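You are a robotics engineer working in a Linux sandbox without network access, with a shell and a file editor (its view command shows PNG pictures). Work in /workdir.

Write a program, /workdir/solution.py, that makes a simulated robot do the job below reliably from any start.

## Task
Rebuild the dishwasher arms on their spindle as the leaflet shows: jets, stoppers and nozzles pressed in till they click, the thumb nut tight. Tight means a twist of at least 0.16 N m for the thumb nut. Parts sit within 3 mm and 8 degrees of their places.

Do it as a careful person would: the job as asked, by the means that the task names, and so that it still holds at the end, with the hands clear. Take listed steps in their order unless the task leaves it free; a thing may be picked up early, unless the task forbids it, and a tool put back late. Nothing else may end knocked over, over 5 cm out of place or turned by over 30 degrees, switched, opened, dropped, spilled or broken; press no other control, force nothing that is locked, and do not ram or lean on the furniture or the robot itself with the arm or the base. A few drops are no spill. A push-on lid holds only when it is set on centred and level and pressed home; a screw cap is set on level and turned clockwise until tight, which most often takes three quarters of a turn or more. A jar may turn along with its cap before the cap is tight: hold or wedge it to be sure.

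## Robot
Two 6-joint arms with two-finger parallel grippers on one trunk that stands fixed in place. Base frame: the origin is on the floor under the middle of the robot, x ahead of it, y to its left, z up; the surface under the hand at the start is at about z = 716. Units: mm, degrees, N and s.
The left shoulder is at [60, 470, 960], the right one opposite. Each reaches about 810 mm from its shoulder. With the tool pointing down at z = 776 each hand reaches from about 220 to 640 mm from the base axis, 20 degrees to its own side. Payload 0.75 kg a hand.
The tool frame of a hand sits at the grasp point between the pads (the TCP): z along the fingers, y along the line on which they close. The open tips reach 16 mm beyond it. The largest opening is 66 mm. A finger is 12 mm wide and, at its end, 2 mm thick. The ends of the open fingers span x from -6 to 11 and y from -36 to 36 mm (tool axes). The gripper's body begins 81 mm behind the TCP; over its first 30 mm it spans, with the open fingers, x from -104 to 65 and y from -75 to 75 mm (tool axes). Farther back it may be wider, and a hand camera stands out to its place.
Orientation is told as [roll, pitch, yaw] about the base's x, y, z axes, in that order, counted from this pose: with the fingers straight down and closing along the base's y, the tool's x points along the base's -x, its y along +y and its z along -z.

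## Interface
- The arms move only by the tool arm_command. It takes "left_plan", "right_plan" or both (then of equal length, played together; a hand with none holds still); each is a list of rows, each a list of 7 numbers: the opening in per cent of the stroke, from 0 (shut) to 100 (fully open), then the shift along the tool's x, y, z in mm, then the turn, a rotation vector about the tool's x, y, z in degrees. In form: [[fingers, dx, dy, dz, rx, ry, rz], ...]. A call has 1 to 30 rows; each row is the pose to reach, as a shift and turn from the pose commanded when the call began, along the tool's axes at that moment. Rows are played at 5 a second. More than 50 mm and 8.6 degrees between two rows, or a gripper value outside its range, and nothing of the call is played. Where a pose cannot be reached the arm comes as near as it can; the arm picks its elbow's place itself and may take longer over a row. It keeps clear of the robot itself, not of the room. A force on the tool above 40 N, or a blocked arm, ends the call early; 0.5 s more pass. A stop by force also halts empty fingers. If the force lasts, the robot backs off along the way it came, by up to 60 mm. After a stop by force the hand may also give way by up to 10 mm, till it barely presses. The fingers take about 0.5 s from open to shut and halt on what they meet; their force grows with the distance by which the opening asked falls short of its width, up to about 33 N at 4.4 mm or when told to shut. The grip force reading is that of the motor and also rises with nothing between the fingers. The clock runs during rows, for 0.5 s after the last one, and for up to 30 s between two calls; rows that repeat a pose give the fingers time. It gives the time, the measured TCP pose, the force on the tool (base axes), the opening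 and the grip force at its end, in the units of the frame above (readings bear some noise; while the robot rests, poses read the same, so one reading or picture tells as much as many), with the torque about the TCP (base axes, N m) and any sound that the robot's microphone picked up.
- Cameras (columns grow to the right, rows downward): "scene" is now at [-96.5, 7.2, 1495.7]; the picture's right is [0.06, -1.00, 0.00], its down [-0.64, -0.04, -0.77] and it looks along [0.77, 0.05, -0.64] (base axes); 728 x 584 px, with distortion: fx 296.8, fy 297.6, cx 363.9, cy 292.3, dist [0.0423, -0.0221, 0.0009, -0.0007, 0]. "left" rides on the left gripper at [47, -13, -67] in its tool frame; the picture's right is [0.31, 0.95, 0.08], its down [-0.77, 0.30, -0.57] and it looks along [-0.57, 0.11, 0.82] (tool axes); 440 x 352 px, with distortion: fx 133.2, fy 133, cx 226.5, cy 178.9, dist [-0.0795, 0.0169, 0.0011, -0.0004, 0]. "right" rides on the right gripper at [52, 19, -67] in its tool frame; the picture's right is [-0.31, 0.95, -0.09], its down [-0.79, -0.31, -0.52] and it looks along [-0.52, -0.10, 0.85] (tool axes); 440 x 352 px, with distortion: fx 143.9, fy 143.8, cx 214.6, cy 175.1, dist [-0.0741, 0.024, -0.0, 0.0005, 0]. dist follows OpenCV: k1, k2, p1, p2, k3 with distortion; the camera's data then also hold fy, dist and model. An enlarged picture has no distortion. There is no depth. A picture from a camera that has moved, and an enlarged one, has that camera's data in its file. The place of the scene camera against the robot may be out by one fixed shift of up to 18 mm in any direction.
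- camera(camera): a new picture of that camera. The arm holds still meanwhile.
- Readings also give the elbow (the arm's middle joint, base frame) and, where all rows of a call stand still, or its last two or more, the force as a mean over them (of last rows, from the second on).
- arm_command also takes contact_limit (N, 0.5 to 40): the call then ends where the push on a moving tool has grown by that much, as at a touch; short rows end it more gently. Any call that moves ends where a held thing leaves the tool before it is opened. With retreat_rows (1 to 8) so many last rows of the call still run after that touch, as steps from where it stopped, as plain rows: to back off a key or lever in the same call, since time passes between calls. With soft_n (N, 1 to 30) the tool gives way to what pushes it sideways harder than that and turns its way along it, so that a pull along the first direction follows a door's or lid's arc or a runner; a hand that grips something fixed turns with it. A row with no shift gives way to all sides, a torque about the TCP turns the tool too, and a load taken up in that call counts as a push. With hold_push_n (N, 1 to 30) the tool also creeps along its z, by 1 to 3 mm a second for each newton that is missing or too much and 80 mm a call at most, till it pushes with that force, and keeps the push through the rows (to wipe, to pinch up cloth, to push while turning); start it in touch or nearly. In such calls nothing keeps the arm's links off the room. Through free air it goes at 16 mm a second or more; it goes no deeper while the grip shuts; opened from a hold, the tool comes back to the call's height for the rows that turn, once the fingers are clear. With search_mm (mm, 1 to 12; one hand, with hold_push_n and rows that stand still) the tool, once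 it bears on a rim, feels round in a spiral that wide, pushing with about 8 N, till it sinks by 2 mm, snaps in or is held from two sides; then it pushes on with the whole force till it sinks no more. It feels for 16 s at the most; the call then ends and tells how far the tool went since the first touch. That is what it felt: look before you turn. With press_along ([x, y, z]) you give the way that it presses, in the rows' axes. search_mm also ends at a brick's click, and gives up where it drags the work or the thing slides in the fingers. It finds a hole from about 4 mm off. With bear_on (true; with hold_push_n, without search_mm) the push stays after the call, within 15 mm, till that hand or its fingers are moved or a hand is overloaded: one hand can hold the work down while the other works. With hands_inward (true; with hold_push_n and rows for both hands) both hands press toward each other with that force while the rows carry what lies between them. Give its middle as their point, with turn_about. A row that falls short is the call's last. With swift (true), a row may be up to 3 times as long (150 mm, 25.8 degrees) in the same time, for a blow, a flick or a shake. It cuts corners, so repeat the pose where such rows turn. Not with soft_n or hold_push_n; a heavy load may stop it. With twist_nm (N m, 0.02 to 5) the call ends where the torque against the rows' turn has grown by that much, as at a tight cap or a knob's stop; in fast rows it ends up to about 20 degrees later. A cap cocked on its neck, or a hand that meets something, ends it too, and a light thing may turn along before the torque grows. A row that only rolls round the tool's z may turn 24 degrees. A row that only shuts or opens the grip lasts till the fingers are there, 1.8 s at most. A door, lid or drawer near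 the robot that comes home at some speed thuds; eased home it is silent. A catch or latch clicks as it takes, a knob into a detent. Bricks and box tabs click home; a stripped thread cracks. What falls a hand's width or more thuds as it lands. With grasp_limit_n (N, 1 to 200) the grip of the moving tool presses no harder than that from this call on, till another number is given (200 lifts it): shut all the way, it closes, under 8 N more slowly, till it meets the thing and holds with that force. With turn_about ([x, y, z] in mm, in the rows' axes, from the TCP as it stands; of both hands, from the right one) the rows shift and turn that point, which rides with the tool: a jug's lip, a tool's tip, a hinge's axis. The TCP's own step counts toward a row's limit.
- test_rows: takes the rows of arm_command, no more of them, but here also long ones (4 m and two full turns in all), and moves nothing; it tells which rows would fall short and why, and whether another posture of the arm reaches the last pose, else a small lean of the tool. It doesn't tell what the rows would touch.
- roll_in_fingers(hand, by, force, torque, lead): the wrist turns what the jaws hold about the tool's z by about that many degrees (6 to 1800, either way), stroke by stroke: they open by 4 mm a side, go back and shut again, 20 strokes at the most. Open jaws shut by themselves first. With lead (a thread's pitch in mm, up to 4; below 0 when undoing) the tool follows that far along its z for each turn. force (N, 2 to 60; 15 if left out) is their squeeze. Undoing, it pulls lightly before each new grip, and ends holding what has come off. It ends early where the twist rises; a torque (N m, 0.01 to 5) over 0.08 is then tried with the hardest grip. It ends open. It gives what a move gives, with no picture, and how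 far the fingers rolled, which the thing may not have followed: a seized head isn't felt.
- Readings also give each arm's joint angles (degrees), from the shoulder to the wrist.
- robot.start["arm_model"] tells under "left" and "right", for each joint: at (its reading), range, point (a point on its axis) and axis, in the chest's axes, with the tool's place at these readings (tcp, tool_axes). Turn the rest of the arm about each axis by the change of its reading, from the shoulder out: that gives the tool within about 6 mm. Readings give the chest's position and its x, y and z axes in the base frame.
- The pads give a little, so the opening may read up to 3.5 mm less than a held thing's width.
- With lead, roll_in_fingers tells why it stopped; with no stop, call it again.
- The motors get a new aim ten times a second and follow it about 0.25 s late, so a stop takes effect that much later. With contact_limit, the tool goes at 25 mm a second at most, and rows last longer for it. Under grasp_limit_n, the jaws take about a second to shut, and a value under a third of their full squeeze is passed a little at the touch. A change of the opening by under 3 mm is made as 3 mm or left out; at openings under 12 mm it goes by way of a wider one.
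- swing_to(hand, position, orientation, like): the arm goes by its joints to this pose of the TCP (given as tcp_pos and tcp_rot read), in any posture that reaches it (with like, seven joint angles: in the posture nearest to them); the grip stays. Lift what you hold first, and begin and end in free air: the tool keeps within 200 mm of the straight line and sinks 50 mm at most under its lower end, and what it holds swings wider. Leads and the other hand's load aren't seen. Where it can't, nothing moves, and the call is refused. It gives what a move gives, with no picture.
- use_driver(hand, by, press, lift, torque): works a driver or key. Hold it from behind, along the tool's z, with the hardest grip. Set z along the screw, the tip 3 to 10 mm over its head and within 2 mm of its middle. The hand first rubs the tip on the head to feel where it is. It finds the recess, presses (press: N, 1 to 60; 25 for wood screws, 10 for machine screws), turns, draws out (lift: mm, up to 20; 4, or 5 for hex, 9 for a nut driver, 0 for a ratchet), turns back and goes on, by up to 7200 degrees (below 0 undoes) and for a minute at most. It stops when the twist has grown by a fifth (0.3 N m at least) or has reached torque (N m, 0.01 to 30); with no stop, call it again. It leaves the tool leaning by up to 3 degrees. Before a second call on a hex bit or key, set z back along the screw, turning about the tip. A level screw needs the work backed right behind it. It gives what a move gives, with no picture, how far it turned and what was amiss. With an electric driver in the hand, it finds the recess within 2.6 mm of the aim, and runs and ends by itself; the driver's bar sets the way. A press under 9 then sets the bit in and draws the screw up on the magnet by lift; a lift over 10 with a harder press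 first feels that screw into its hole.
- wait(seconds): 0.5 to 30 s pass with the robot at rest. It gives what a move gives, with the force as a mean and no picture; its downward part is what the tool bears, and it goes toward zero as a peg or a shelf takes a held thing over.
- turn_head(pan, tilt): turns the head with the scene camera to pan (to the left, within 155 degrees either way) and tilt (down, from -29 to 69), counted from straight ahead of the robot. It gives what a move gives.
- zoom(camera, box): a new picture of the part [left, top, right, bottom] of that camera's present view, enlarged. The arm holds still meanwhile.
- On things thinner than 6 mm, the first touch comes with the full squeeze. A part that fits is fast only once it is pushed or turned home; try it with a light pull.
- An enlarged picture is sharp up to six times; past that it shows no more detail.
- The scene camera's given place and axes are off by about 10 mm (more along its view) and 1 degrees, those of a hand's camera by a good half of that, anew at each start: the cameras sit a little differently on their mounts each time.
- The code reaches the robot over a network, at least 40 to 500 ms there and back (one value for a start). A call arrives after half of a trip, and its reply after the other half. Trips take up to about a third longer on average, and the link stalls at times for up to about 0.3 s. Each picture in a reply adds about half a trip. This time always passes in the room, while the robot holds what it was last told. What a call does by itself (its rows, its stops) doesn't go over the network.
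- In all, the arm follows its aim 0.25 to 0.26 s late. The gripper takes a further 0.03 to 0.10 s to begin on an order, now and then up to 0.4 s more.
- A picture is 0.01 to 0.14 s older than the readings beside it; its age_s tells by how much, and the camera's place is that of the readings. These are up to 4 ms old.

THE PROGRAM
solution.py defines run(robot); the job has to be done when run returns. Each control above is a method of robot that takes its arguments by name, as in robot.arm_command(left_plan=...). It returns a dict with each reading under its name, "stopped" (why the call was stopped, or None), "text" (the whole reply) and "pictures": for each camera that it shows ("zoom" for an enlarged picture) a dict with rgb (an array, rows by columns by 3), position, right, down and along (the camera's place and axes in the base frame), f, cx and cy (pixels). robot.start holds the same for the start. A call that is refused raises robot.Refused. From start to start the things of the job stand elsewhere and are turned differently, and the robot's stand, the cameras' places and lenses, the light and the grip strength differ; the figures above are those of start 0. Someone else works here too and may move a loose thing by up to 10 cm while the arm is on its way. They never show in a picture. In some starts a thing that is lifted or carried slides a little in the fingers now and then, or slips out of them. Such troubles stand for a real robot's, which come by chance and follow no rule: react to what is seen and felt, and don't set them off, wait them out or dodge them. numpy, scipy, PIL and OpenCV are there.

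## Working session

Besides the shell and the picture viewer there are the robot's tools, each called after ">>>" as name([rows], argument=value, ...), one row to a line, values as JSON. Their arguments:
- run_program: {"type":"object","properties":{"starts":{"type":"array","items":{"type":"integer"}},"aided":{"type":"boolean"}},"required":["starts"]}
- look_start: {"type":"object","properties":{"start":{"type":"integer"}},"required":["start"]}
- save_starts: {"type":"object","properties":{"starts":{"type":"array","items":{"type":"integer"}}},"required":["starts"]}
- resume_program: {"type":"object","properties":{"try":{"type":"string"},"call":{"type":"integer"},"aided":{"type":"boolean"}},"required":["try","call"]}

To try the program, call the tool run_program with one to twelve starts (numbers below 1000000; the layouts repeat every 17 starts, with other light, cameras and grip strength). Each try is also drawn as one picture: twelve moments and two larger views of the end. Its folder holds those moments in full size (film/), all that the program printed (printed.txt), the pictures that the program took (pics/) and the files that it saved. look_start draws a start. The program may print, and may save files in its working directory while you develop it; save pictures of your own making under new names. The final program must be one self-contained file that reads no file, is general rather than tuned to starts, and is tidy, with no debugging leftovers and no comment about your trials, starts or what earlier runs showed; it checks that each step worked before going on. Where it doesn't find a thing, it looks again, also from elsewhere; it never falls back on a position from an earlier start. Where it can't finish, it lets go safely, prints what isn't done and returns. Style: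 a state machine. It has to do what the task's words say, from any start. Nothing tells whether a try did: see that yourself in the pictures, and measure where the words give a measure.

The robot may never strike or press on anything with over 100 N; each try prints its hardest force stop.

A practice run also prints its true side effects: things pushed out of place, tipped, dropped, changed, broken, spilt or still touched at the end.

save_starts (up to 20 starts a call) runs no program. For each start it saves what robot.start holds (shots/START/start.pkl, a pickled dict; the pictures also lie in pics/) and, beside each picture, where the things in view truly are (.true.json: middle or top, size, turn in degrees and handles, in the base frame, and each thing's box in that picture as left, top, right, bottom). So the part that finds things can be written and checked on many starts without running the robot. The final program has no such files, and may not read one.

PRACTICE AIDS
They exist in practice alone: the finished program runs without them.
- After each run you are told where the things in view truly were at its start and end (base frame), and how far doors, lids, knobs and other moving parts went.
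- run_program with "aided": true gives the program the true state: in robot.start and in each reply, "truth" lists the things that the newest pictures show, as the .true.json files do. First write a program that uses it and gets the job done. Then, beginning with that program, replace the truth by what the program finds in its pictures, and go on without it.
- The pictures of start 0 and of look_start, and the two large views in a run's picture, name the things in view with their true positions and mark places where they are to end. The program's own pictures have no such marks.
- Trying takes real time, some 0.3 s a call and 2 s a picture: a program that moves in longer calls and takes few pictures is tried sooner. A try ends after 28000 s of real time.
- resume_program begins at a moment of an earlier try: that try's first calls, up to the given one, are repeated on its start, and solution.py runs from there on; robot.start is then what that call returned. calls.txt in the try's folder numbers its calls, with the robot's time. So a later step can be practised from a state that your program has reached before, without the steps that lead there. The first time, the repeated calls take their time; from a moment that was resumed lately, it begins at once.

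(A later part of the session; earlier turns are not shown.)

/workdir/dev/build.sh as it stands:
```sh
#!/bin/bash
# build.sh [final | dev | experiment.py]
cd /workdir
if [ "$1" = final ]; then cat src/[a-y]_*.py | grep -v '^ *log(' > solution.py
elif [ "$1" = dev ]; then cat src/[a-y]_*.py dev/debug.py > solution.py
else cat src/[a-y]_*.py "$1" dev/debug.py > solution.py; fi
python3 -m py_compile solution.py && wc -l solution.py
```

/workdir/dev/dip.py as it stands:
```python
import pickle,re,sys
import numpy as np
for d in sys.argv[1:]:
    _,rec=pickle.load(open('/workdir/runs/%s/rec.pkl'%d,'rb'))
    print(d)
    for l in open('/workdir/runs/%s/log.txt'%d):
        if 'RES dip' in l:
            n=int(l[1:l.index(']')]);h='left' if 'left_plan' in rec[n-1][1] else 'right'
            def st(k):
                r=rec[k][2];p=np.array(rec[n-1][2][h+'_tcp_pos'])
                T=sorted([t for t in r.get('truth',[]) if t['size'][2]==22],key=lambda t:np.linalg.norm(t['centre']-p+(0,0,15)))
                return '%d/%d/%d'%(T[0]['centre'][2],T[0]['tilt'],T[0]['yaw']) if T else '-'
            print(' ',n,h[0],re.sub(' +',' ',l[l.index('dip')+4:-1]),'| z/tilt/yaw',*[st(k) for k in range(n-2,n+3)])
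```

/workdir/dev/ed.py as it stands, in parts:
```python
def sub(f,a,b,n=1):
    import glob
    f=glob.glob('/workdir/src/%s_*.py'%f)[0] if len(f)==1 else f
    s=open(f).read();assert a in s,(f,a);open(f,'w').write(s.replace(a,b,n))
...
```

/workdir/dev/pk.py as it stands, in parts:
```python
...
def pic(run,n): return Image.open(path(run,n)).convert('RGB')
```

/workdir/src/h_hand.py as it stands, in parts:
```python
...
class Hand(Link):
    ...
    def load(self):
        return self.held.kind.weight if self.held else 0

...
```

```bash
cd /workdir && cat src/g_bench.py
```

```text
# ---------------------------------------------------------------- where things are

BENCH_HEIGHT = 720
DARK_SEAM = .3      # of the light on either side
DARK_BORE = .75     # of the light around it
TILES = list(itertools.product((350, 650), (-470, -110, 250)))
TILE_CORNERS = np.array([(x, y, 0) for x in (-160, 160) for y in (-190, 190)])


class Trouble(Exception):
    """A step didn't work out."""


class Halted(Trouble):
    """An arm stopped on force, which its own friction can bring about."""


class Lost(Trouble):
    """A thing doesn't show where it is believed to be."""


class Bench:
    """Keeps track of the things on the bench."""

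    def __init__(self, robot):
        self.robot, self.belief = robot, Belief()
        self.base = Link(self.belief, None, frame(-UP * BENCH_HEIGHT), spread(25, 10, .2, 1.5))
        self.camera = Link(self.belief, self.base, frame(), spread(14, 14, 1.2, 1.2))
        self.things, self.hands, self.fingers = [], [], []
        self.spindle, self.wash_arm, self.rinse_arm = map(self.add, (SPINDLE, WASH_ARM, RINSE_ARM))
        self.large = [self.spindle, self.add(RACK), self.add(RACK), self.wash_arm, self.rinse_arm]
        self.small = [self.add(kind) for kind in [WASHER, BUSH, NUT, NUT] + [JET] * 6 + [STOPPER] * 2 + [NOZZLE] * 4]
        self.scene = None
        self.clutter = np.zeros(CHART.shape[:2])        # the heights of all that is not known
        self.foreign = np.zeros(CHART.shape[:2], bool)  # where there is what surely doesn't belong to the job
        self.cap = np.zeros(CHART.shape[:2], bool)      # where the brass cap is

    def add(self, kind):
        self.things.append(Thing(self.belief, kind))
        return self.things[-1]

    def known(self):
        return [thing for thing in self.things if thing.found]

    def riders(self, thing):
        """The thing and all that is on it."""
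        return [thing] + [other for other in self.known() if other is not thing and other.rides_on(thing)]

    def all_of(self, kind):
        return [thing for thing in self.known() if thing.kind is kind]

    def deck(self):
        return apply(self.base.pose(), DECK)

    def aim_head(self, pan=-12, tilt=52):
        self.robot.turn_head(pan=pan, tilt=tilt)
        self.scene = self.robot.camera(camera='scene')['pictures']['scene']
        self.camera.local = camera_pose(self.scene)
        self.camera.loosen(spread(2, 2, .2, .2))

    def view_of(self, points):
        """An enlarged picture from the scene camera that takes in the points."""
        seen = apply(inverse(self.camera.pose()), points)
        pixels = seen[:, :2] / seen[:, 2:] * self.scene['f'] + (self.scene['cx'], self.scene['cy'])
        size = np.array(self.scene['rgb'].shape[1::-1])
        half = size / 2 * np.clip((np.ptp(pixels, axis=0) / size).max(), 1 / 6, .9)
        picture = enlarged(self.robot, 'scene', size, (pixels.min(0) + pixels.max(0)) / 2, half)
        return View(picture, self.camera, self.things)

    def survey(self, seats=()):
        """Checks the known things with the scene camera, and looks for the others, also in these seats."""
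        views = [self.view_of(TILE_CORNERS + (x, y, 0)) for x, y in TILES]
        self.verify(views)
        if self.spindle.found:
            self.check_arms(seats)
        self.find(views, seats)
        self.clutter = Chart(views, self.deck(), 0).clutter(self.known())
        if self.known() == self.things:
            self.foreign = self.clutter > 0

    def find(self, views, seats):
        for thing in self.large:
            if not thing.found:
                self.find_large(thing, views)
        self.find_small(views, seats)
        self.sort_brass()
        self.find_fallen(views)

    def check_arms(self, seats=()):
        """Sees how the arms are turned on the spindle, and whether one that was lost is in its seat."""
        view = self.view_of(self.spindle.pose()[:3, 3] + UP * 70 + ring(200, 50)[0] * 200)
        for arm in self.wash_arm, self.rinse_arm:
            places = [seat.place for seat in seats if seat.kind is arm.kind and not arm.found]
            if arm.parent:
                arm.unsettle(5)
                places = [arm.local[:3, 3]] * int(view.absorb(self.riders(self.spindle)).get(arm, 0) < MATCH)
            self.choose([(arm, self.spindle, flat(*place, yaw * DEG), spread(.5, 1, .5, 3))
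                         for place in places for yaw in range(0, 360, 6)], [view], MATCH)

    def verify(self, views):
        """Forgets the loose things that no longer show at their places."""
        loose = [thing for thing in self.known() if not thing.rides_on(self.spindle)]
        for thing in loose:
            if not thing.parent:
                thing.loosen(spread(2, 0, 0, 1.5))
        scores = [view.absorb(self.known()) for view in views]
        for thing in loose:
            thing.found = max(seen.get(thing, 0) for seen in scores) >= MATCH and (thing.parent or thing).found

    def choose(self, options, views, least):
        """Puts a thing at the best of the options (thing, parent, pose, deviations), if that one matches."""
        def ranked(thing):
            return sorted(views, key=lambda view: -view.project(thing.pose()[:3, 3])[1])

        def score(thing, *place):
            before = thing.parent, thing.local, self.belief.mean.copy(), self.belief.cov.copy()
            thing.put(*place)
            best_views = {view.camera: view for view in ranked(thing)[::-1]}
            shares = [share for view in best_views.values()
                      for share in view.match(self.riders(thing))[0].values() or [HIDDEN]]
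            thing.parent, thing.local, self.belief.mean, self.belief.cov = before
            return np.mean(shares)

        scores = [score(*option) for option in options]
        if max(scores, default=0) < least:
            return None
        thing, *place = options[np.argmax(scores)]
        thing.put(*place)
        thing.found = True
        for view in ranked(thing):
            view.absorb(self.riders(thing))
        return thing

    def sort_brass(self):
        """Tells the thumb nut from a cap like it: the nut stands on a narrower foot, which casts a dark seam."""
        def seam(thing):
            middle = thing.pose()[:3, 3]
            view = self.view_of(middle + NUT.corners)
            toward = heading(self.camera.pose()[:3, 3] - middle)
            rim = [middle + turn(UP * (toward + angle))[:, 0] * NUT.width / 2 for angle in np.linspace(-.8, .8, 25)]
            red = cv2.blur(view.redness(rim + np.linspace(8, -6, 40)[:, None, None] * UP), (5, 2))
            log('RES seam', middle[:2].round(), round(np.median(red.min(0) / np.minimum(red[:6].mean(0), red[-6:].mean(0))), 2))
            return np.median(red.min(0) / np.minimum(red[:6].mean(0), red[-6:].mean(0)))

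        if sum(thing.kind is NUT for thing in self.things) > 1:
            seams = {thing: seam(thing) for thing in self.all_of(NUT) if not thing.parent}
            if len(seams) > 1 or max(seams.values(), default=0) > DARK_SEAM:
                cap = max(seams, key=seams.get)
                self.cap = widened(patch(apply(cap.pose(), NUT.corners)), 20) > 0
                self.things.remove(cap)
                self.small.remove(cap)

    def check_nut(self, nut):
        """Sees which way round the loose nut lies: of its two ends, only the foot has a dark bore."""
        view = self.view_of(apply(nut.pose(), NUT.corners))
        view.absorb([nut])
        facing = unit(apply(inverse(nut.pose()), self.camera.pose()[:3, 3]))[2]
        end = apply(nut.pose(), [(x, y, NUT.height * (facing > 0)) for x in range(-8, 9) for y in range(-8, 9)])
        red = cv2.blur(view.redness(end.reshape(17, 17, 3)), (4, 4))
        bored = red[3:-3, 3:-3].min() < DARK_BORE * np.median(red)
        log('RES bore', round(facing, 2), round(red[3:-3, 3:-3].min() / np.median(red), 2), view.in_sight(end, 0, [nut]).mean().round(2))
        if abs(facing) > .35 and view.in_sight(end, 0, [nut]).all() and bored == (facing > 0):
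            nut.put(None, nut.pose() @ frame(UP * NUT.height, turn(LEFT * np.pi)), spread(3, .7, 1.5, 6))

    def find_large(self, thing, views):
        chart = Chart(views, self.deck())
        poses = chart.likely_poses(thing.kind, chart.shadow(other for other in self.large[1:] if other.found))
        self.choose([(thing, None, pose, spread(15, 0, 0, 2)) for pose in poses], views, MATCH)
        if not thing.found and thing.kind in ARMS:      # it may rest on something
            self.choose([(thing, None, pose, spread(15, 8, 4, 3)) for pose in poses], views, MATCH)

    def missing(self, kind):
        return [thing for thing in self.small if thing.kind is kind and not thing.found][:1]

    def blobs(self, chart, kind, least=70):
        known = chart.shadow(thing for thing in self.small if thing.found)
        return chart.blobs(kind.paint, (widened(known, 4) > 0) | self.foreign | self.cap, least)

    def find_small(self, views, seats):
        """Looks for small parts that stand in a seat or, as the loose ones do at first, on the bench."""
        chart = Chart(views, self.deck())
        in_racks = [Seat(kind, rack, place) for kind in PLUGS for rack in self.all_of(RACK) for place in RACK_SEATS]
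        for kind, holder, place in [*in_racks, *seats]:
            top, play = apply(holder.pose(), place) + UP * kind.height, spread(.7, .2 if holder.kind is RACK else 4, 1)
            for thing in self.missing(kind):
                if any(length(top - chart.along_sight(blob, top[2])) < 14 for blob in self.blobs(chart, kind)):
                    self.choose([(thing, holder, frame(place), play)], views, MATCH)
        for kind in WASHER, BUSH, NUT, NUT:
            self.choose([(thing, None, flat(*chart.along_sight(blob, kind.height / 2)[:2]), spread(5))
                         for thing in self.missing(kind) for blob in self.blobs(chart, kind)], views, GOOD_MATCH)

    def spots_under(self, chart, blob, height):
        """Where a part may rest that shows as this blob and has its middle so high: on the bench or a flat thing."""
        slabs = [(thing.pose(), thing.kind.solids[0].high) for thing in self.large if thing.found]
        for level in {0, *(pose[2, 3] + corner[2] for pose, corner in slabs)}:
            spot = chart.along_sight(blob, level + height) - UP * height
            if level == max([pose[2, 3] + corner[2] for pose, corner in slabs if pose[2, 3] < level + 20
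                             and (np.abs(apply(inverse(pose), spot)) < corner)[:2].all()], default=0):
                yield spot

    def ways_to_lie(self, kind, spots):
        """Options for a missing part of this kind, or of one that looks like it."""
        return [(thing, None, pose, spread(4, .7, 1.5, 12)) for spot in spots for alike in LOOK_ALIKE if kind in alike
                for other in alike for thing in self.missing(other) for pose in other.ways_to_rest(spot)]

    def find_fallen(self, views):
        """Looks for small parts in any way that they may lie. One view leaves that in doubt."""
        chart = Chart(views, self.deck())
        for kind in [thing.kind for thing in self.small if not thing.found]:
            spots = [spot for blob in self.blobs(chart, kind, .45 * kind.width ** 2)
                     for spot in self.spots_under(chart, blob, 10)]
            thing = self.choose(self.ways_to_lie(kind, spots), views, FAIR_MATCH)
            if thing:
                thing.doubts = [spot for spot in spots if length(spot - thing.pose()[:3, 3]) < 40]
                log('RES fallen', thing.kind.name, thing.pose()[:3, 3], thing.pose()[:3, 2])
```

```bash
cd /workdir && cat dev/pk.py dev/sv.py | head -70; python3 - <<'E'
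import pickle
import numpy as np
_,rec=pickle.load(open('/workdir/runs/078_start3011/rec.pkl','rb'))
last=None
for n,r in enumerate(rec):
    if n>940 and isinstance(r[2],dict):
        for t in r[2].get('truth',[]):
            if 'jet' in t['name'] and t['centre'][0]<340 and t['centre'][2]<745:
                k=(t['centre'],t['tilt'],t['yaw'])
                if k!=last: print(n+1,k, end='; ')
                last=k
E
dev/lg 078_start3011 986 1001 | cut -c1-200
```

```text
import glob,re,json
from PIL import Image
def path(run,n):
    d=glob.glob('/workdir/runs/'+run)[0]
    C=[l.split() for l in open(d+'/calls.txt') if l[0].isdigit()]
    Z=[int(c[0]) for c in C if c[3] in('zoom','camera')]
    fs=sorted(glob.glob(d+'/pics/*.png'),key=lambda f:int(re.match(r'\d+',f.split('/')[-1])[0]))[3:]
    return fs[max(i for i,z in enumerate(Z) if z<=n)]
def pic(run,n): return Image.open(path(run,n)).convert('RGB')
# sv.py RUNDIR...: replays the first survey from a run's pictures with the present source
import os;os.environ['OPENBLAS_NUM_THREADS']='1'
import sys,glob,json,re
import numpy as np
from PIL import Image
from multiprocessing import Pool
SRC=os.environ.get('SRC','/workdir/src')
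src=''.join(open(f).read() for f in sorted(glob.glob(SRC+'/[a-y]_*.py')))
def survey(d):
    L=[];G={'log':lambda *a:L.append(' '.join(map(str,a)))};exec(compile(src,'solution.py','exec'),G)
    fs=iter(sorted(glob.glob(d+'/pics/*.png'),key=lambda f:int(re.match(r'\d+',f.split('/')[-1])[0]))[3:])
    def pic(name):
        f=next(fs);p=json.load(open(f[:-3]+'json'));p['rgb']=np.array(Image.open(f).convert('RGB'));p.setdefault('f',p.get('fx'));return {'pictures':{name:p}}
    class R:
        def turn_head(s,**k):pass
        def camera(s,**k):return pic('scene')
        def zoom(s,**k):return pic('zoom')
    b=G['Bench'](R());b.aim_head();V=[];vo=b.view_of
    b.view_of=lambda p:(V.append(vo(p)),V[-1])[1]
    b.survey();return G,b,V,L
def one(d):
    try:G,b,V,L=survey(d)
    except Exception as e:return d.split('/')[-1]+' ERR '+repr(e)
    ch=G['Chart'](V[:6],b.deck());C=G['CHART']
    edge=[int(C[G['cells'](np.array([200.,y]))[0]][ch.seen[G['cells'](np.array([200.,y]))[0]]][:,0].min()) for y in(-300,0,200)]
    near=min(t.pose()[0,3] for t in b.small if t.found)
    return '%s missing %s doubts %s edge %s nearest %d'%(d.split('/')[-1],[t.kind.name for t in b.things if not t.found],[(t.kind.name,t.pose()[:2,3].round().tolist()) for t in b.known() if t.doubts],edge,near)
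if __name__=='__main__':
    with Pool(os.cpu_count()) as p:
        for r in p.imap(one,sys.argv[1:]):print(r)
958 ([280.0, 0.0, 743.0], 0, -81.0); 960 ([279.0, 1.0, 736.0], 0, -81.0); 962 ([278.0, 2.0, 735.0], 0, -81.0); 963 ([277.0, 3.0, 731.0], 0, -81.0); 964 ([277.0, 2.0, 731.0], 0, -81.0); 966 ([278.0, 2.0, 731.0], 0, -81.0); 973 ([289.0, 57.0, 729.0], 79, -34.0); 974 ([289.0, 59.0, 729.0], 66, -53.0); 1098 ([259.0, 0.0, 739.0], 1, -8.0); 1099 ([289.0, 59.0, 729.0], 66, -53.0); 1099 ([259.0, 1.0, 739.0], 1, -8.0); 1100 ([289.0, 59.0, 729.0], 66, -53.0); 1100 ([257.0, 0.0, 734.0], 1, -8.0); 1101 ([289.0, 59.0, 729.0], 66, -53.0); 1101 ([257.0, 0.0, 734.0], 1, -8.0); 1102 ([289.0, 59.0, 729.0], 66, -53.0); 1102 ([257.0, 1.0, 731.0], 0, -8.0); 1103 ([289.0, 59.0, 729.0], 66, -53.0); 1103 ([257.0, 1.0, 731.0], 0, -7.0); 1104 ([289.0, 59.0, 729.0], 66, -53.0); 1104 ([257.0, 1.0, 731.0], 0, -7.0); 1105 ([289.0, 59.0, 729.0], 66, -53.0); 1105 ([257.0, 1.0, 731.0], 0, -7.0); 1106 ([289.0, 59.0, 729.0], 66, -53.0); 1106 ([257.0, 1.0, 731.0], 0, -7.0); 1107 ([289.0, 59.0, 729.0], 66, -53.0); 1107 ([257.0, 1.0, 731.0], 0, -7.0); 1108 ([289.0, 59.0, 729.0], 66, -53.0); 1108 ([257.0, 1.0, 731.0], 0, -7.0); 1109 ([289.0, 59.0, 729.0], 66, -53.0); 1109 ([257.0, 1.0, 731.0], 0, -7.0); 1110 ([289.0, 59.0, 729.0], 66, -53.0); 1110 ([257.0, 1.0, 731.0], 0, -7.0); 1111 ([289.0, 59.0, 729.0], 66, -53.0); 1111 ([257.0, 1.0, 731.0], 0, -7.0); 1112 ([289.0, 59.0, 729.0], 66, -53.0); 1112 ([257.0, 1.0, 731.0], 0, -7.0); 1113 ([289.0, 59.0, 729.0], 66, -53.0); 1113 ([257.0, 1.0, 731.0], 0, -7.0); 1114 ([289.0, 59.0, 729.0], 66, -53.0); 1114 ([257.0, 1.0, 731.0], 0, -7.0); 1115 ([289.0, 59.0, 729.0], 66, -53.0); 1115 ([257.0, 1.0, 731.0], 0, -7.0); 1116 ([289.0, 59.0, 729.0], 66, -53.0); 1116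 ([257.0, 1.0, 731.0], 0, -7.0); 1117 ([289.0, 59.0, 729.0], 66, -53.0); 1117 ([257.0, 1.0, 731.0], 0, -7.0); 1118 ([289.0, 59.0, 729.0], 66, -53.0); 1118 ([257.0, 1.0, 731.0], 0, -7.0); 1119 ([289.0, 59.0, 729.0], 66, -53.0); 1119 ([257.0, 1.0, 731.0], 0, -7.0); 1120 ([289.0, 59.0, 729.0], 66, -53.0); 1120 ([257.0, 1.0, 731.0], 0, -7.0); 1121 ([289.0, 59.0, 729.0], 66, -53.0); 1121 ([257.0, 1.0, 731.0], 0, -7.0); 1122 ([289.0, 59.0, 729.0], 66, -53.0); 1122 ([257.0, 1.0, 731.0], 0, -7.0); 1123 ([289.0, 59.0, 729.0], 66, -53.0); 1123 ([256.0, 1.0, 731.0], 0, -8.0); 1124 ([289.0, 59.0, 729.0], 66, -53.0); 1124 ([256.0, 1.0, 731.0], 0, -8.0); 1125 ([289.0, 59.0, 729.0], 66, -53.0); 1125 ([256.0, 1.0, 731.0], 0, -8.0); 1126 ([289.0, 59.0, 729.0], 66, -53.0); [986] see wash:92 rins:100 thum:96 jet:97 jet:100 stop:88 nozz:97 nozz:97 nozz:94 cam [0. -0. 0. 0. 0. -0.]
[986] see spin:70 wash:99 rack:100 rack:100 stop:100 cam [-0. -0. 0. 0. -0. -0.]
[986] see rack:100 jet:97 nozz:100 cam [-0. 0. -0. -0. -0. -0.]
[986] see spin:71 wash:89 rins:100 thum:90 jet:100 jet:100 jet:100 stop:88 nozz:100 nozz:93 nozz:94 cam [-0. -0.1 0. 0. 0. 0.]
[986] see spin:68 wash:92 rins:97 rack:100 rack:100 spac:100 jet:98 jet:100 jet:100 cam [-0. 0. 0. 0. -0. -0.]
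[986] see rack:100 spac:100 jet:100 nozz:100 cam [-0. 0. -0. -0. -0. -0.]
[987] see spin:68 wash:93 jet:100 jet:100 jet:100 jet:100 cam [0. 0. 0. 0. 0. -0.]
[987] see jet:66 cam [-0. -0.1 -0. -0. -0. 0.]
[987] see jet:63 cam [-0. -0. 0. 0. 0. 0.]
[987] RES fallen jet [321.08 60.95 8.72] [0.37 -0.93 -0.03]
[987] STATE choose 1046.4 real 1038
[987] STATE inspect 1046.4 real 1038
[988] see jet:65 cam [0. 0. 0. 0. 0. -0.]
[989] l 14 [100 64 -351 268] -> [271.7 96.8 787.8] F [-9 14 4] w 66.0 
[990] swin l {'position': [272.79 91.48 792.13] 'orientation': [-2.62 0.7 -53.99]} -> [271.3 96.6 786.5] F [-3 8 4] w 66.0 
[991] see rack:100 rack:100 stop:100 cam [0.8 0.8 -0.2 0. -0.1 0.]
[991] see jet:66 cam [-0. -0.1 -0. -0. -0. 0.]
[991] see jet:44 cam [0. 0. 0. 0. 0. 0.]
[991] RES inspected ('jet' array([321.6  60.99 8.75]) array([0.33 -0.94 -0.03]))
[991] STATE choose 1055.6 real 1045
[991] PLAN jet (0 0) 23.1 ('right' 45)
[991] STATE fetch 1055.6 real 1050
[992] l 14 [100 283 242 -245] -> [311.0 467.1 1027.4] F [-2 -1 2] w 66.0 
[993] swin l {'position': [313.02 467.13 1028.94] 'orientation': [-3.92 1.12 4.34]} -> [311.1 467.2 1027.4] F [-2 -1 2] w 66.0 
[994] r 20 [44 -30 332 141] -> [320.7 -119.2 905.2] F [-10 -10 2] w 28.2 
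[995] r 6 [44 -72 -14 177] -> [322.4 46.3 806.5] F [-11 -15 6] w 28.2 
[996] swin r {'position': [325.07 52.31 813.83] 'orientation': [-0.93 -47.78 110.94]} -> [322.5 46.4 805.3] F [-11 -15 6] w 28.2 
[997] r 2 [44 8 5 10] -> [320.4 50.6 798.8] F [4 4 5] w 28.2 
[998] see rack:100 jet:100 jet:33 nozz:100 cam [1.8 -0.9 -1.1 0. -0.3 0.1]
[998] see jet:35 cam [0. 0. 0. 0. 0. 0.]
[998] RES lost jet 0.34
[998] stage 42 [3.6 -1.1 -0.3]
[999] r 2 [44 8 8 11] -> [312.7 51.1 785.7] F [4 4 6] w 28.2 
[1000] see rack:100 jet:94 jet:36 cam [0.1 -0. -0.1 -0. 0. -0.]
[1000] see jet:34 cam [0. 0. 0. 0. 0. 0.]
[1000] RES lost jet 0.36
[1000] TROUBLE the jet is not where it should be
[1000] STATE recover 1076.7 real 1061
[1001] wait r {'seconds': 0.5} -> [312.7 51.2 785.7] F [4 4 5] w 28.2 
```

```bash
cd /workdir/dev && PYTHONPATH=.:$PYTHONPATH python3 - <<'E'
from pk import *
from PIL import Image,ImageDraw
ns=[991,998,1000,1070,1178,1191,1271,1280,1361]
M=Image.new('RGB',(440*3,352*3))
for i,n in enumerate(ns):
    p=pic('078_start3011',n)
    im=(Image.fromarray(p['rgb']) if isinstance(p,dict) else p if isinstance(p,Image.Image) else Image.open(p)).convert('RGB').resize((440,352))
    ImageDraw.Draw(im).text((3,3),str(n),fill=(255,0,255))
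    M.paste(im,(i%3*440,i//3*352))
M.save('/workdir/pics/m.png')
E
```

```text
(no output)
```

View /workdir/pics/m.png

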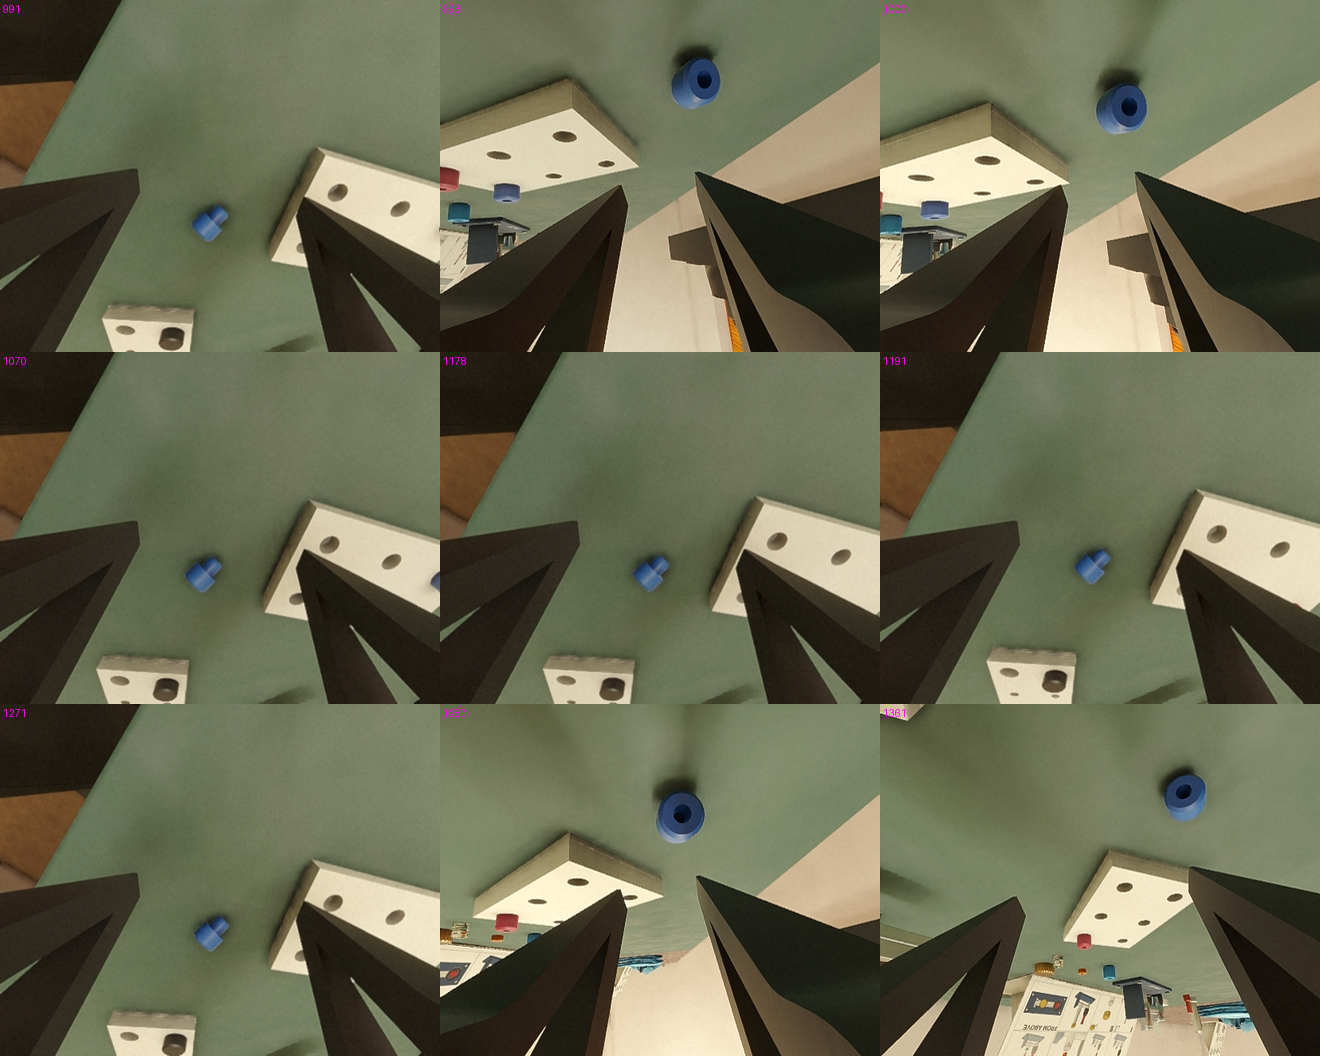

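```bash
cd /workdir && cat src/c_kit.py; sed -n '/^class Kind/,$p' src/b_solids.py
```

```text
# ---------------------------------------------------------------- the kit and the gripper (mm)

class Kind:
    """A sort of thing, with its origin in the middle of its foot.

    It is gripped between the heights grip, where it is width across, and comes to rest at one of the tilts.
    """

    def __init__(self, name, solids, width=0.0, grip=(0, 0), tilts=(0,), weight=0.0):
        self.name, self.solids, self.paint = name, solids, solids[0].paint
        self.width, self.grip, self.tilts, self.weight = width, grip, tilts, weight
        self.bodies = [solid for solid in solids if solid.corners is not None]
        self.corners = np.vstack([solid.corners for solid in self.bodies])
        self.height = self.corners[:, 2].max()

    def across(self, hold):
        """Its size between the fingers of a tool that has this pose on it."""
        if self in ARMS and abs(hold[0, 3]) > self.width:
            return 2 * self.solids[0].high[1]
        return self.height if abs(hold[2, 1]) > .7 else self.width

    def resting(self, spot, axes):
        """The pose with these axes in which it rests on a spot."""
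        return frame(spot - np.r_[axes[:2, 2] * self.height / 2, (self.corners @ axes[2]).min()], axes)

    def spot(self, pose):
        """The spot on which it rests at a pose."""
        return pose[:3, 3] - self.resting(np.zeros(3), pose[:3, :3])[:3, 3]

    def ways_to_rest(self, spot):
        in_an_arm = [frame(spot - UP * STEM)] * int(self in PLUGS and spot[2] > WASH_ARM.height)
        return in_an_arm + [self.resting(spot, turn(UP * yaw * DEG) @ turn(LEFT * tilt * DEG))
                            for tilt in self.tilts for yaw in range(0, 360, 30 if tilt % 180 else 360)]


STEM = 10


def plug_kind(name, paint, width, stem_width, *bore):
    head, stem = Step(paint, width, STEM, 22, (0, 1.5)), Step(paint, stem_width, 0, STEM, (1, 0))
    head.mate, stem.mate = stem, head
    return Kind(name, [head, stem, *bore], width, (STEM + 3, 22), (0, 90, 180) if bore else (0, 68, 90, 180))


def mirrored(*places):
    return [side * place for place in places for side in (-1, 1)]


JET_HOLES, STOPPER_HOLES, NOZZLE_HOLES = mirrored(55, 95, 135), mirrored(174), mirrored(75, 140)
RACK_SEATS = [(x, y, 16 - STEM) for x in (-45, 0, 45) for y in mirrored(22)]

SPINDLE = Kind('spindle', [Slab(NAVY, 109.5, 69.5, .3, 7.7), Disc(BRIGHT, 39.2, 7.6, 35), Post(BRIGHT, 13, 35, 105),
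                           Disc(BRIGHT, 5.8, 35, 112.6)]
               + [Disc(BRIGHT, 8.9, 7.6, 12.4, x, y) for x in mirrored(43) for y in mirrored(24)])
WASH_ARM = Kind('wash arm', [Block(BRIGHT, 379.7, 33.7, 0, 20), Disc(BRIGHT, 47.1, 0, 25.8), Hole(BRIGHT, 13.5, 25.8)]
                + [Hole(BRIGHT, 11.85, 20, x) for x in JET_HOLES] + [Hole(BRIGHT, 17.5, 20, x) for x in STOPPER_HOLES],
                48, (0, 26), weight=4.5)
RINSE_ARM = Kind('rinse arm', [Block(BRIGHT, 309.7, 19.7, 0, 16), Disc(BRIGHT, 35.4, 0, 19.9), Hole(BRIGHT, 13.4, 19.9)]
                 + [Hole(BRIGHT, 9.15, 16, x) for x in NOZZLE_HOLES], 36, (0, 20), weight=2)
RACK = Kind('rack', [Block(BRIGHT, 126, 80, 0, 16)], 28, (9, 16), weight=1.5)    # gripped between the stoppers' holes
JET = plug_kind('jet', BLUE, 18, 10, Hole(BRIGHT, 7, 22))
STOPPER = plug_kind('stopper', BLACK, 23, 16)
NOZZLE = plug_kind('nozzle', RED, 15, 8, Hole(BRIGHT, 4.2, 22))
WASHER = Kind('thrust washer', [Drum(YELLOW, 34, 0, 6, (.6, .6)), Hole(YELLOW, 13.3, 6)], 34, (0, 6), (0, 25, 60, 90))
BUSH = Kind('spacer bush', [Drum(BLACK, 24, 0, 16, (.5, .5)), Hole(BRIGHT, 13.3, 16)], 24, (2, 16), (0, 90))
NUT = Kind('thumb nut', [Drum(BRASS, 31.1, .6, 15.3, (.3, 1))], 31, (4, 16), (0, 90))
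ARMS, PLUGS = (WASH_ARM, RINSE_ARM), (JET, STOPPER, NOZZLE)
LOOK_ALIKE = (JET,), (NOZZLE,), (STOPPER, BUSH), (WASHER, NUT)

Seat = namedtuple('Seat', 'kind holder place')

BLADE = [(16.5, (-3, 8), (-.3, 2.3)), (-30, (-19, 17), (4, 22.5)), (-56, (-28, 15), (6.5, 30))]
KNUCKLE = [(-27, (0, 17), (4, 20)), (-35, (0, 22), (4.5, 21)), (-45, (0, 23), (5.5, 24)), (-58, (-20, 20), (7, 30))]
CARRIAGE = [(-50, (-26, 27), (6, 30)), (-76, (-21, 21), (7, 30))]
RAIL = [(-76, (-21, 21), (-77, 77)), (-98, (-38, 32), (-77, 77)), (-112, (-38, 32), (-77, 77))]
HAND_CAMERA = [(-67, (42, 62), (-30, 30)), (-82, (20, 70), (-30, 30)), (-96, (20, 62), (-30, 30))]
BRACKET = [(-93, (-104, -92), (-25, 25)), (-118, (-114, -40), (-25, 25)), (-140, (-80, -40), (-25, 25))]
DECK = np.array([(x, y, 845) for x in (0, 185) for y in mirrored(700)])    # the robot's own top, in the base frame
FINGERS = {side: Kind('finger', [Blade(BLADE, side), Hull(KNUCKLE, side)]) for side in (-1, 1)}
```

```bash
cd /workdir/dev && python3 - <<'E'
from ed import *
sub('c',"(0, 90, 180) if bore else (0, 68, 90, 180))","(0, 68, 90, 180))")
E
cat resume.sh snap.py; cd ..; sed -n '/^def righting/,/^def [a-z]*_near/p' src/i_plan.py | head -70; grep -n "def laid_ready" -A22 src/i_plan.py; grep -n "def unsettle" -A14 src/d_belief.py
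```

```text
#!/bin/bash
# resume.sh (dev|experiment.py) RUN:N ...: dev build that goes on from any of these snapshots
cd /workdir; dev/build.sh $1; shift
python3 - "$@" >> solution.py <<'P'
import pickle,base64,sys
out={}
for a in sys.argv[1:]:
    d,n=a.split(':');n=int(n);st,rec=pickle.load(open('runs/%s/rec.pkl'%d,'rb'));r=rec[n-1][2]
    key=tuple(r['right_tcp_pos']) if 'right_tcp_pos' in r else tuple(map(float,r['pictures']['zoom']['position']))
    out[key]=base64.b64encode(pickle.load(open('runs/%s/snap.pkl'%d,'rb'))[n])
print('_RESUME=%r'%out)
P
ls -la solution.py
import os;os.environ['OPENBLAS_NUM_THREADS']='1'
import pickle,glob,sys
import numpy as np
def load(run,n,sol=None):
    d='/workdir/runs/'+run;G={'_HOOK':lambda *a:0}
    src=open(sol).read() if sol else ''.join(open(f).read() for f in sorted(glob.glob('/workdir/src/[a-y]_*.py')))+open('/workdir/dev/debug.py').read()
    exec(compile(src,'solution.py','exec'),G);st,rec=pickle.load(open(d+'/rec.pkl','rb'))
    G['_Spy'](type('R',(),dict(start=st,Refused=KeyError)));S=pickle.load(open(d+'/snap.pkl','rb'))
    return G,G['_load'](S[max(k for k in S if k<=n)]),rec
def righting(hands, kind, start, spot, relief):
    """A plan that turns a fallen part a quarter toward upright or, failing that, lays it where that can be done."""
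    points, plans = gripper_skin(kind.width + SPARE_OPENING), []
    for (weakness, alike), hand in itertools.product(grips(kind, start), hands):
        grip = min(alike, key=lambda grip: strain(hand, grip, points, relief))
        on_its_side = [turn(grip[:3, 1] * side * 90 * DEG) @ start[:3, :3] for side in (-1, 1)]
        for axes, lift in itertools.product(on_its_side if start[2, 2] < -.7 else [np.eye(3)], (0, 6)):
            goals = spun(kind, kind.resting(spot + UP * lift, axes))
            plans.append(best_plan([hand], kind, start, [(weakness + lift, [grip])], goals, relief))
    if not any(plan.hand for plan in plans):
        goals = laid_ready(hands, kind, start[:3, :3], spot, relief)
        return best_plan(hands, kind, start, grips(kind, start), goals, relief)
    return min(plans, key=lambda plan: plan.cost)


def steps_along(*corners):
    """Poses in small steps along a way."""
    poses = [corners[0]]
    for first, last in zip(corners, corners[1:]):
        step = gap(last, first)
        count = int(length(step[:3]) / 35 + length(step[3:]) / (25 * DEG)) + 1
        poses += [nudged(first, step * share) for share in np.linspace(0, 1, count + 1)[1:]]
    return poses


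def ways(start, goal, relief):
    """A rack's ways from one pose to another, straight or by the bench's near edge: the shortest and widest first."""
    options, step, points = [steps_along(start, goal)], gap(goal, start), thing_skin(RACK) + UP
    for share, turned in itertools.product((0, .2, .5, .8, 1), (0, .5, 1)):
        between = nudged(start, step * np.repeat((share, turned), 3))
        options.append(steps_along(start, shifted(between, AHEAD * (NEAREST - between[0, 3])), goal))
    return sorted(options, key=lambda way: sum(1 + min(relief.crowding(pose, points), 50) for pose in way))


def homeward(hands, start, home, holds, relief):
    """The hand, the hold and the way that get a rack to its home, or else nearest to it."""
    points, options = gripper_skin(RACK.width + SPARE_OPENING), []
    for goal in home, shifted(home, -AHEAD * 22), shifted(home, LEFT * np.copysign(22, home[1, 3] - start[1, 3])):
        for (rank, way), hand, hold in itertools.product(enumerate(ways(start, goal, relief)[:5]), hands, holds):
            costs = list(itertools.takewhile(np.isfinite, (strain(hand, pose @ hold, points, relief) for pose in way)))
            if len(costs) > 1:
                left = length(gap(way[len(costs) - 1], home) / MM_AND_DEGREES)
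                options.append((left / 5 + rank / 2 + max(costs), hand, hold, way[:len(costs)]))
    if not options:
        raise Trouble('the rack is out of reach')
    return min(options, key=lambda option: option[0])[1:]


def bar_grips(kind, pose):
    """Grips on a spray arm away from its hub, also leaning across it. They do for sliding it."""
    end, _, top = kind.solids[0].high
    places, rolls, leans = mirrored(end - 12, end - 40, end - 70), range(-20, 21, 10), [0, *mirrored(20, 35)]
    for x, roll, bearing, lean in itertools.product(places, rolls, (0, np.pi), leans):
        place = frame((x, -roll / 6, top - 5 + abs(roll) / 10), turn(AHEAD * roll * DEG))
        yield abs(x) / 50, [pose @ place @ pinching((0, 0, 0), bearing, lean * DEG)]


def drawing_near(hands, kind, start, goals, relief):
175:def laid_ready(hands, kind, axes, spot, relief):
176-    """The poses on a spot that are tilted like these axes; of a part on its side, those most easily stood up."""
177-    def effort(pose):
178-        slanted = [(0, alike) for weakness, alike in grips(kind, pose) if not weakness and lean_of(alike[0]) > 27 * DEG]
179-        return best_plan(hands, kind, pose, slanted, spun(kind, frame(spot)), relief).cost
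180-
181-    poses = spun(kind, kind.resting(spot, axes))
182-    return poses if abs(axes[2, 2]) > .7 else sorted(poses[::2], key=effort)[:2]
183-
184-
185-def righting(hands, kind, start, spot, relief):
186-    """A plan that turns a fallen part a quarter toward upright or, failing that, lays it where that can be done."""
187-    points, plans = gripper_skin(kind.width + SPARE_OPENING), []
188-    for (weakness, alike), hand in itertools.product(grips(kind, start), hands):
189-        grip = min(alike, key=lambda grip: strain(hand, grip, points, relief))
190-        on_its_side = [turn(grip[:3, 1] * side * 90 * DEG) @ start[:3, :3] for side in (-1, 1)]
191-        for axes, lift in itertools.product(on_its_side if start[2, 2] < -.7 else [np.eye(3)], (0, 6)):
192-            goals = spun(kind, kind.resting(spot + UP * lift, axes))
193-            plans.append(best_plan([hand], kind, start, [(weakness + lift, [grip])], goals, relief))
194-    if not any(plan.hand for plan in plans):
195-        goals = laid_ready(hands, kind, start[:3, :3], spot, relief)
196-        return best_plan(hands, kind, start, grips(kind, start), goals, relief)
197-    return min(plans, key=lambda plan: plan.cost)
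108:    def unsettle(self, much=1.0):
109-        """Allows for the thing to have moved in the ways that its support leaves open."""
110-        if not self.parent:
111-            self.loosen(much * spread(1, 0, 0, .6))
112-        elif self.in_hand():
113-            self.loosen(much * (ARM_PLAY if self.kind in ARMS else spread(.3, .3, .8, .8)))
114-        elif self.parent.kind is SPINDLE:
115-            self.loosen(much * spread(.05, .05, .1, .6))
116-        else:
117-            self.loosen(much * spread(.05, .2, .4))
118-            self.parent.unsettle(much)
119-
120-
```

```bash
cd /workdir && python3 dev/dip.py 078_start3011 078_start2054 078_start3010 | cut -c1-120; dev/lg 078_start3011 805 841 | grep -v see | cut -c1-140
```

```text
078_start3011
  647 r -1.4 [ -2. 0. -14.] | z/tilt/yaw 780/2/-49 783/1/-49 783/1/-49 782/0/-49 782/0/-49
  710 r -0.9 [ 4. 3. -14.] | z/tilt/yaw 780/2/-175 782/1/-175 782/1/-174 782/0/-174 782/0/-175
  817 r 0.0 [ 3. 3. -9.] | z/tilt/yaw 781/3/7 783/3/7 783/3/7 783/0/9 783/0/7
  924 r 0.0 [ -1. 1. -11.] | z/tilt/yaw 781/3/97 781/2/98 781/2/98 783/0/98 782/0/98
  1161 r -0.3 [ 8. 7. -9.] | z/tilt/yaw 781/2/-49 782/2/-49 781/2/-49 782/0/-49 782/0/-49
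078_start2054
  532 r -1.6 [ 2. 2. -13.] | z/tilt/yaw 785/1/104 785/1/103 785/1/103 785/0/103 785/0/103
  609 r -1.2 [ 2. 3. -11.] | z/tilt/yaw 781/3/-69 787/1/-67 787/2/-67 785/0/-67 785/0/-67
  674 r -0.2 [ 9. 5. -11.] | z/tilt/yaw 783/3/-126 785/1/-125 785/1/-126 785/0/-126 785/0/-126
  735 r -0.6 [ 7. 6. -12.] | z/tilt/yaw 783/3/-140 784/2/-139 784/3/-139 785/0/-139 785/0/-139
  824 r -0.3 [ 6. 6. -10.] | z/tilt/yaw 784/2/-54 785/2/-54 785/2/-54 785/0/-54 785/0/-54
  878 l -3.6 [ 17. -20. -8.] | z/tilt/yaw 778/3/42 787/1/43 785/2/43 785/0/44 785/0/44
  934 r -2.6 [ -1. 1. -12.] | z/tilt/yaw 787/1/147 788/1/148 788/1/148 784/0/148 785/0/148
  998 l -2.9 [ 18. -21. -8.] | z/tilt/yaw 776/3/85 787/1/85 786/1/85 785/0/85 785/0/85
  1272 r -2.5 [ -0. 1. -11.] | z/tilt/yaw 823/4/-138 825/4/-138 825/4/-138 823/5/-138 823/5/-138
  1336 r -0.7 [ 1. 2. -12.] | z/tilt/yaw 822/4/29 822/4/30 822/4/29 823/3/29 823/3/29
  1392 r -0.6 [ 6. 6. -9.] | z/tilt/yaw 821/4/57 823/4/57 823/4/57 823/4/57 823/4/57
  1442 r -1.8 [13. 15. -6.] | z/tilt/yaw 810/6/19 825/4/20 825/4/20 823/4/20 823/4/20
078_start3010
  494 r -2.2 [ 4. 4. -10.] | z/tilt/yaw 783/0/-151 784/0/-151 784/1/-151 782/0/-151 782/0/-151
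[805] centre -0.4 [-0.7 -0. -1.5]
[805] STATE press 874.9 real 865
[806] r 1 [0 2 0 5] -> [458.7 -237.2 803.5] F [4 3 6] w 16.2 
[807] r 1 [0 0 -1 4] -> [458.6 -236.8 799.6] F [4 4 6] w 16.2 
[808] r 1 [0 2 0 7] -> [458.3 -236.9 797.3] F [0 1 12] w 16.2 
[809] r 1 [0 2 0 6] -> [460.1 -236.7 796.7] F [8 3 23] w 16.2 
[810] push 12 [7.8 3.4 22.9] [0.4 0.6 1.] [-3. 0.2] [-0.6 -2.3]
[811] r 1 [0 2 1 4] -> [460.5 -236.7 796.6] F [7 4 24] w 16.2 
[812] r 1 [0 2 1 4] -> [460.6 -236.8 796.6] F [6 3 27] w 16.2 
[813] r 1 [0 2 1 4] -> [460.6 -236.8 796.6] F [0 0 28] w 16.2 
[814] r 1 [0 2 1 4] -> [460.7 -236.8 796.9] F [8 5 34] w 16.2 
[815] r 1 [0 2 1 2] -> [460.7 -236.9 796.9] F [3 2 33] w 16.2 
[816] push 31 [3. 1.5 32.6] [0.5 0.6 1.] [-3.1 0.4] [-0.7 -2.1]
[816] RES pressed 31 1.0 
[817] r 6 [0 -23 -7 -54] -> [460.1 -236.9 798.9] F [3 3 -9] w 16.2 
[817] lift 2.2 [3. 3. -9.]
[817] RES dip 0.0 [3. 3. -9.]
[818] r 2 [0 7 3 15] -> [459.6 -237.0 799.0] F [-8 -3 1] w 16.2 
[819] r 2 [43 0 0 0] -> [460.0 -236.6 799.0] F [2 2 2] w 28.2 
[820] r 4 [43 -7 1 -45] -> [457.8 -237.4 827.4] F [-2 -2 -10] w 28.2 
[821] STATE poke 888.3 real 883
[822] r 8 [0 -7 -16 -17] -> [483.3 -236.7 870.0] F [2 2 6] w 0.0 
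[823] swin r {'position': [483.88 -237.46 870.1] 'orientation': [2.83 -9.35 23.43]} -> [483.4 -236.6 869.1] F [4 2 7] w 0.0 
[824] r 2 [0 6 3 12] -> [478.7 -236.6 857.3] F [4 2 7] w 0.0 
[825] stage 42 [1.4 0.2 3.3]
[826] r 2 [0 8 2 16] -> [472.9 -236.5 841.0] F [4 1 6] w 0.0 
[827] stage 28 [0.8 -0.7 1.1]
[828] r 2 [0 5 2 11] -> [467.8 -235.3 829.2] F [4 0 6] w 0.0 
[829] stage 17 [-0.3 0.3 0.4]
[830] r 1 [0 3 1 8] -> [466.4 -234.9 820.8] F [4 1 7] w 0.0 
[831] stage 9 [0.5 0.6 -0.1]
[832] r 1 [0 3 1 6] -> [464.4 -235.4 814.5] F [4 2 6] w 0.0 
[833] stage 3 [-0.2 -0.3 -0.6]
[834] r 1 [0 3 0 4] -> [462.7 -236.1 811.5] F [-2 -2 6] w 0.0 
[835] r 1 [0 1 -1 4] -> [462.9 -236.0 810.7] F [4 1 11] w 0.0 
[836] r 1 [0 2 -1 3] -> [463.2 -236.2 810.4] F [0 -2 15] w 0.0 
[837] r 1 [0 3 -1 4] -> [463.9 -236.4 810.2] F [-3 -2 16] w 0.0 
[838] push 12 [-2.6 -2.5 16.4] [-0.4 -0.2 1.7] [-2.9 0.6] [-0.3 -2.8]
[839] r 1 [0 3 0 4] -> [464.0 -236.8 809.2] F [-9 -7 18] w 0.0 {'heard': 'snap'}
[840] push 16 [-9.2 -6.8 17.7] [-0.1 -0.3 0.6] [-2.9 0.6] [-0.6 -3.3]
[840] RES pressed 16 0.6 snap
[841] r 7 [0 -22 2 -75] -> [460.8 -236.8 846.9] F [-3 0 -11] w 0.0 Traceback (most recent call last):
  File "/workdir/dev/dip.py", line 13, in <module>
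    print(' ',n,h[0],re.sub(' +',' ',l[l.index('dip')+4:-1]),'| z/tilt/yaw',*[st(k) for k in range(n-2,n+3)])
                                                                              ~~^^^
  File "/workdir/dev/dip.py", line 10, in st
    r=rec[k][2];p=np.array(rec[n-1][2][h+'_tcp_pos'])
                           ~~~~~~~~~~~^^^^^^^^^^^^^^
KeyError: 'right_tcp_pos'
```

```bash
cd /workdir && python3 - <<'E'
import pickle
S=pickle.load(open('/workdir/runs/078_start3011/snap.pkl','rb'))
print([k for k in S if 960<k<1010])
E
dev/resume.sh dev 078_start3011:980; grep -n "RES dip\|lift " runs/078_start3010/log.txt | cut -c1-70 | tr '\n' '|'; dev/lg 078_start3010 150 158 | grep -v see | cut -c1-170
```

```text
[968, 976, 978, 980, 987, 991, 1000, 1002, 1005]
2486 solution.py
-rw-r--r-- 1 agent agent 611373 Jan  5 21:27 solution.py
801:[493]    lift 8.8 [ 8.  6. -9.]|803:[494]    lift 1.7 [  4.   4. -10.]|804:[494] RES dip -2.2 [  4.   4. -10.]|918:[570] RES dip -2.6 [4. 3. 4.]|1069:[671]    lift 2.8 [  2.   3. -10.]|1071:[672]    lift 2.2 [  8.   7. -12.]|1072:[672] RES dip 0.1 [  8.   7. -12.]|1206:[761]    lift 1.4 [12. 13. -9.]|1207:[761] RES dip -0.0 [12. 13. -9.]|1283:[812]    lift 4.8 [  2.  -4. -10.]|1285:[813]    lift 2.9 [  3.  -4. -11.]|1286:[813] RES dip -0.4 [  3.  -4. -11.]|1358:[860]    lift 8.2 [  0.  -2. -10.]|1360:[861]    lift 1.9 [  1.  -3. -11.]|1361:[861] RES dip -1.4 [  1.  -3. -11.]|1432:[908]    lift 11.2 [  3.   2. -11.]|1434:[909]    lift 1.3 [  1.   1. -11.]|1435:[909] RES dip -3.2 [  1.   1. -11.]|1536:[977]    lift 12.0 [  5.  -6. -10.]|1538:[978]    lift 2.2 [  6.  -6. -10.]|1539:[978] RES dip -2.4 [  6.  -6. -10.]|2010:[1275]    lift 14.1 [ 5.  2. -9.]|2011:[1275] RES dip -2.2 [ 5.  2. -9.]|2087:[1325]    lift 5.4 [  2.   3. -10.]|2089:[1326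]    lift 2.3 [ -0.   1. -10.]|2090:[1326] RES dip -1.0 [ -0.   1. -10.]|2184:[1389]    lift 4.9 [ 2.  4. -9.]|2186:[1390]    lift 1.9 [ -2.  -0. -10.]|2187:[1390] RES dip -0.6 [ -2.  -0. -10.]|2275:[1449]    lift 14.6 [  1.  -2. -10.]|2277:[1450]    lift 2.9 [  0.  -2. -10.]|2278:[1450] RES dip -2.0 [  0.  -2. -10.]|[150] r 2 [0 0 0 0] {'grasp_limit_n': 6.0} -> [531.7 -94.6 731.6] F [-21 -10 7] w 46.9 
[151] r 2 [0 0 0 0] {'grasp_limit_n': 200.0} -> [531.7 -94.5 731.6] F [-13 -7 6] w 46.6 
[152] held [-4.37 0.04 18.55] [0.64 -0.01 -0.77]
[153] r 5 [0 40 9 -45] -> [534.0 -94.4 758.9] F [21 11 -15] w 46.6 
[153] STATE thread 242.3 real 225
[154] r 11 [0 75 -2 -97] -> [533.5 -95.9 878.1] F [7 5 -12] w 46.6 
[155] r 10 [0 -16 -57 11] -> [510.2 -104.8 842.5] F [-15 -8 -2] w 46.6 stopped in row 8 (right hand): the force on the tool passed its limit at 44 N (the readings are fro
[155] TROUBLE the right arm stopped in row 8 (right hand): the force on the tool passed its limit at 44 N (the readings are from after the stop); the commanded pose is no
[156] r 6 [0 34 -31 -45] -> [488.3 -104.0 909.6] F [2 1 3] w 46.6 
[157] swin r {'position': [483.39 -103.46 900.68] 'orientation': [-1.69 38.08 -99.16]} -> [482.7 -106.4 892.9] F [3 1 3] w 46.6 
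[158] r 1 [0 -4 -5 7] -> [477.9 -104.6 885.4] F [3 2 2] w 46.6 
```

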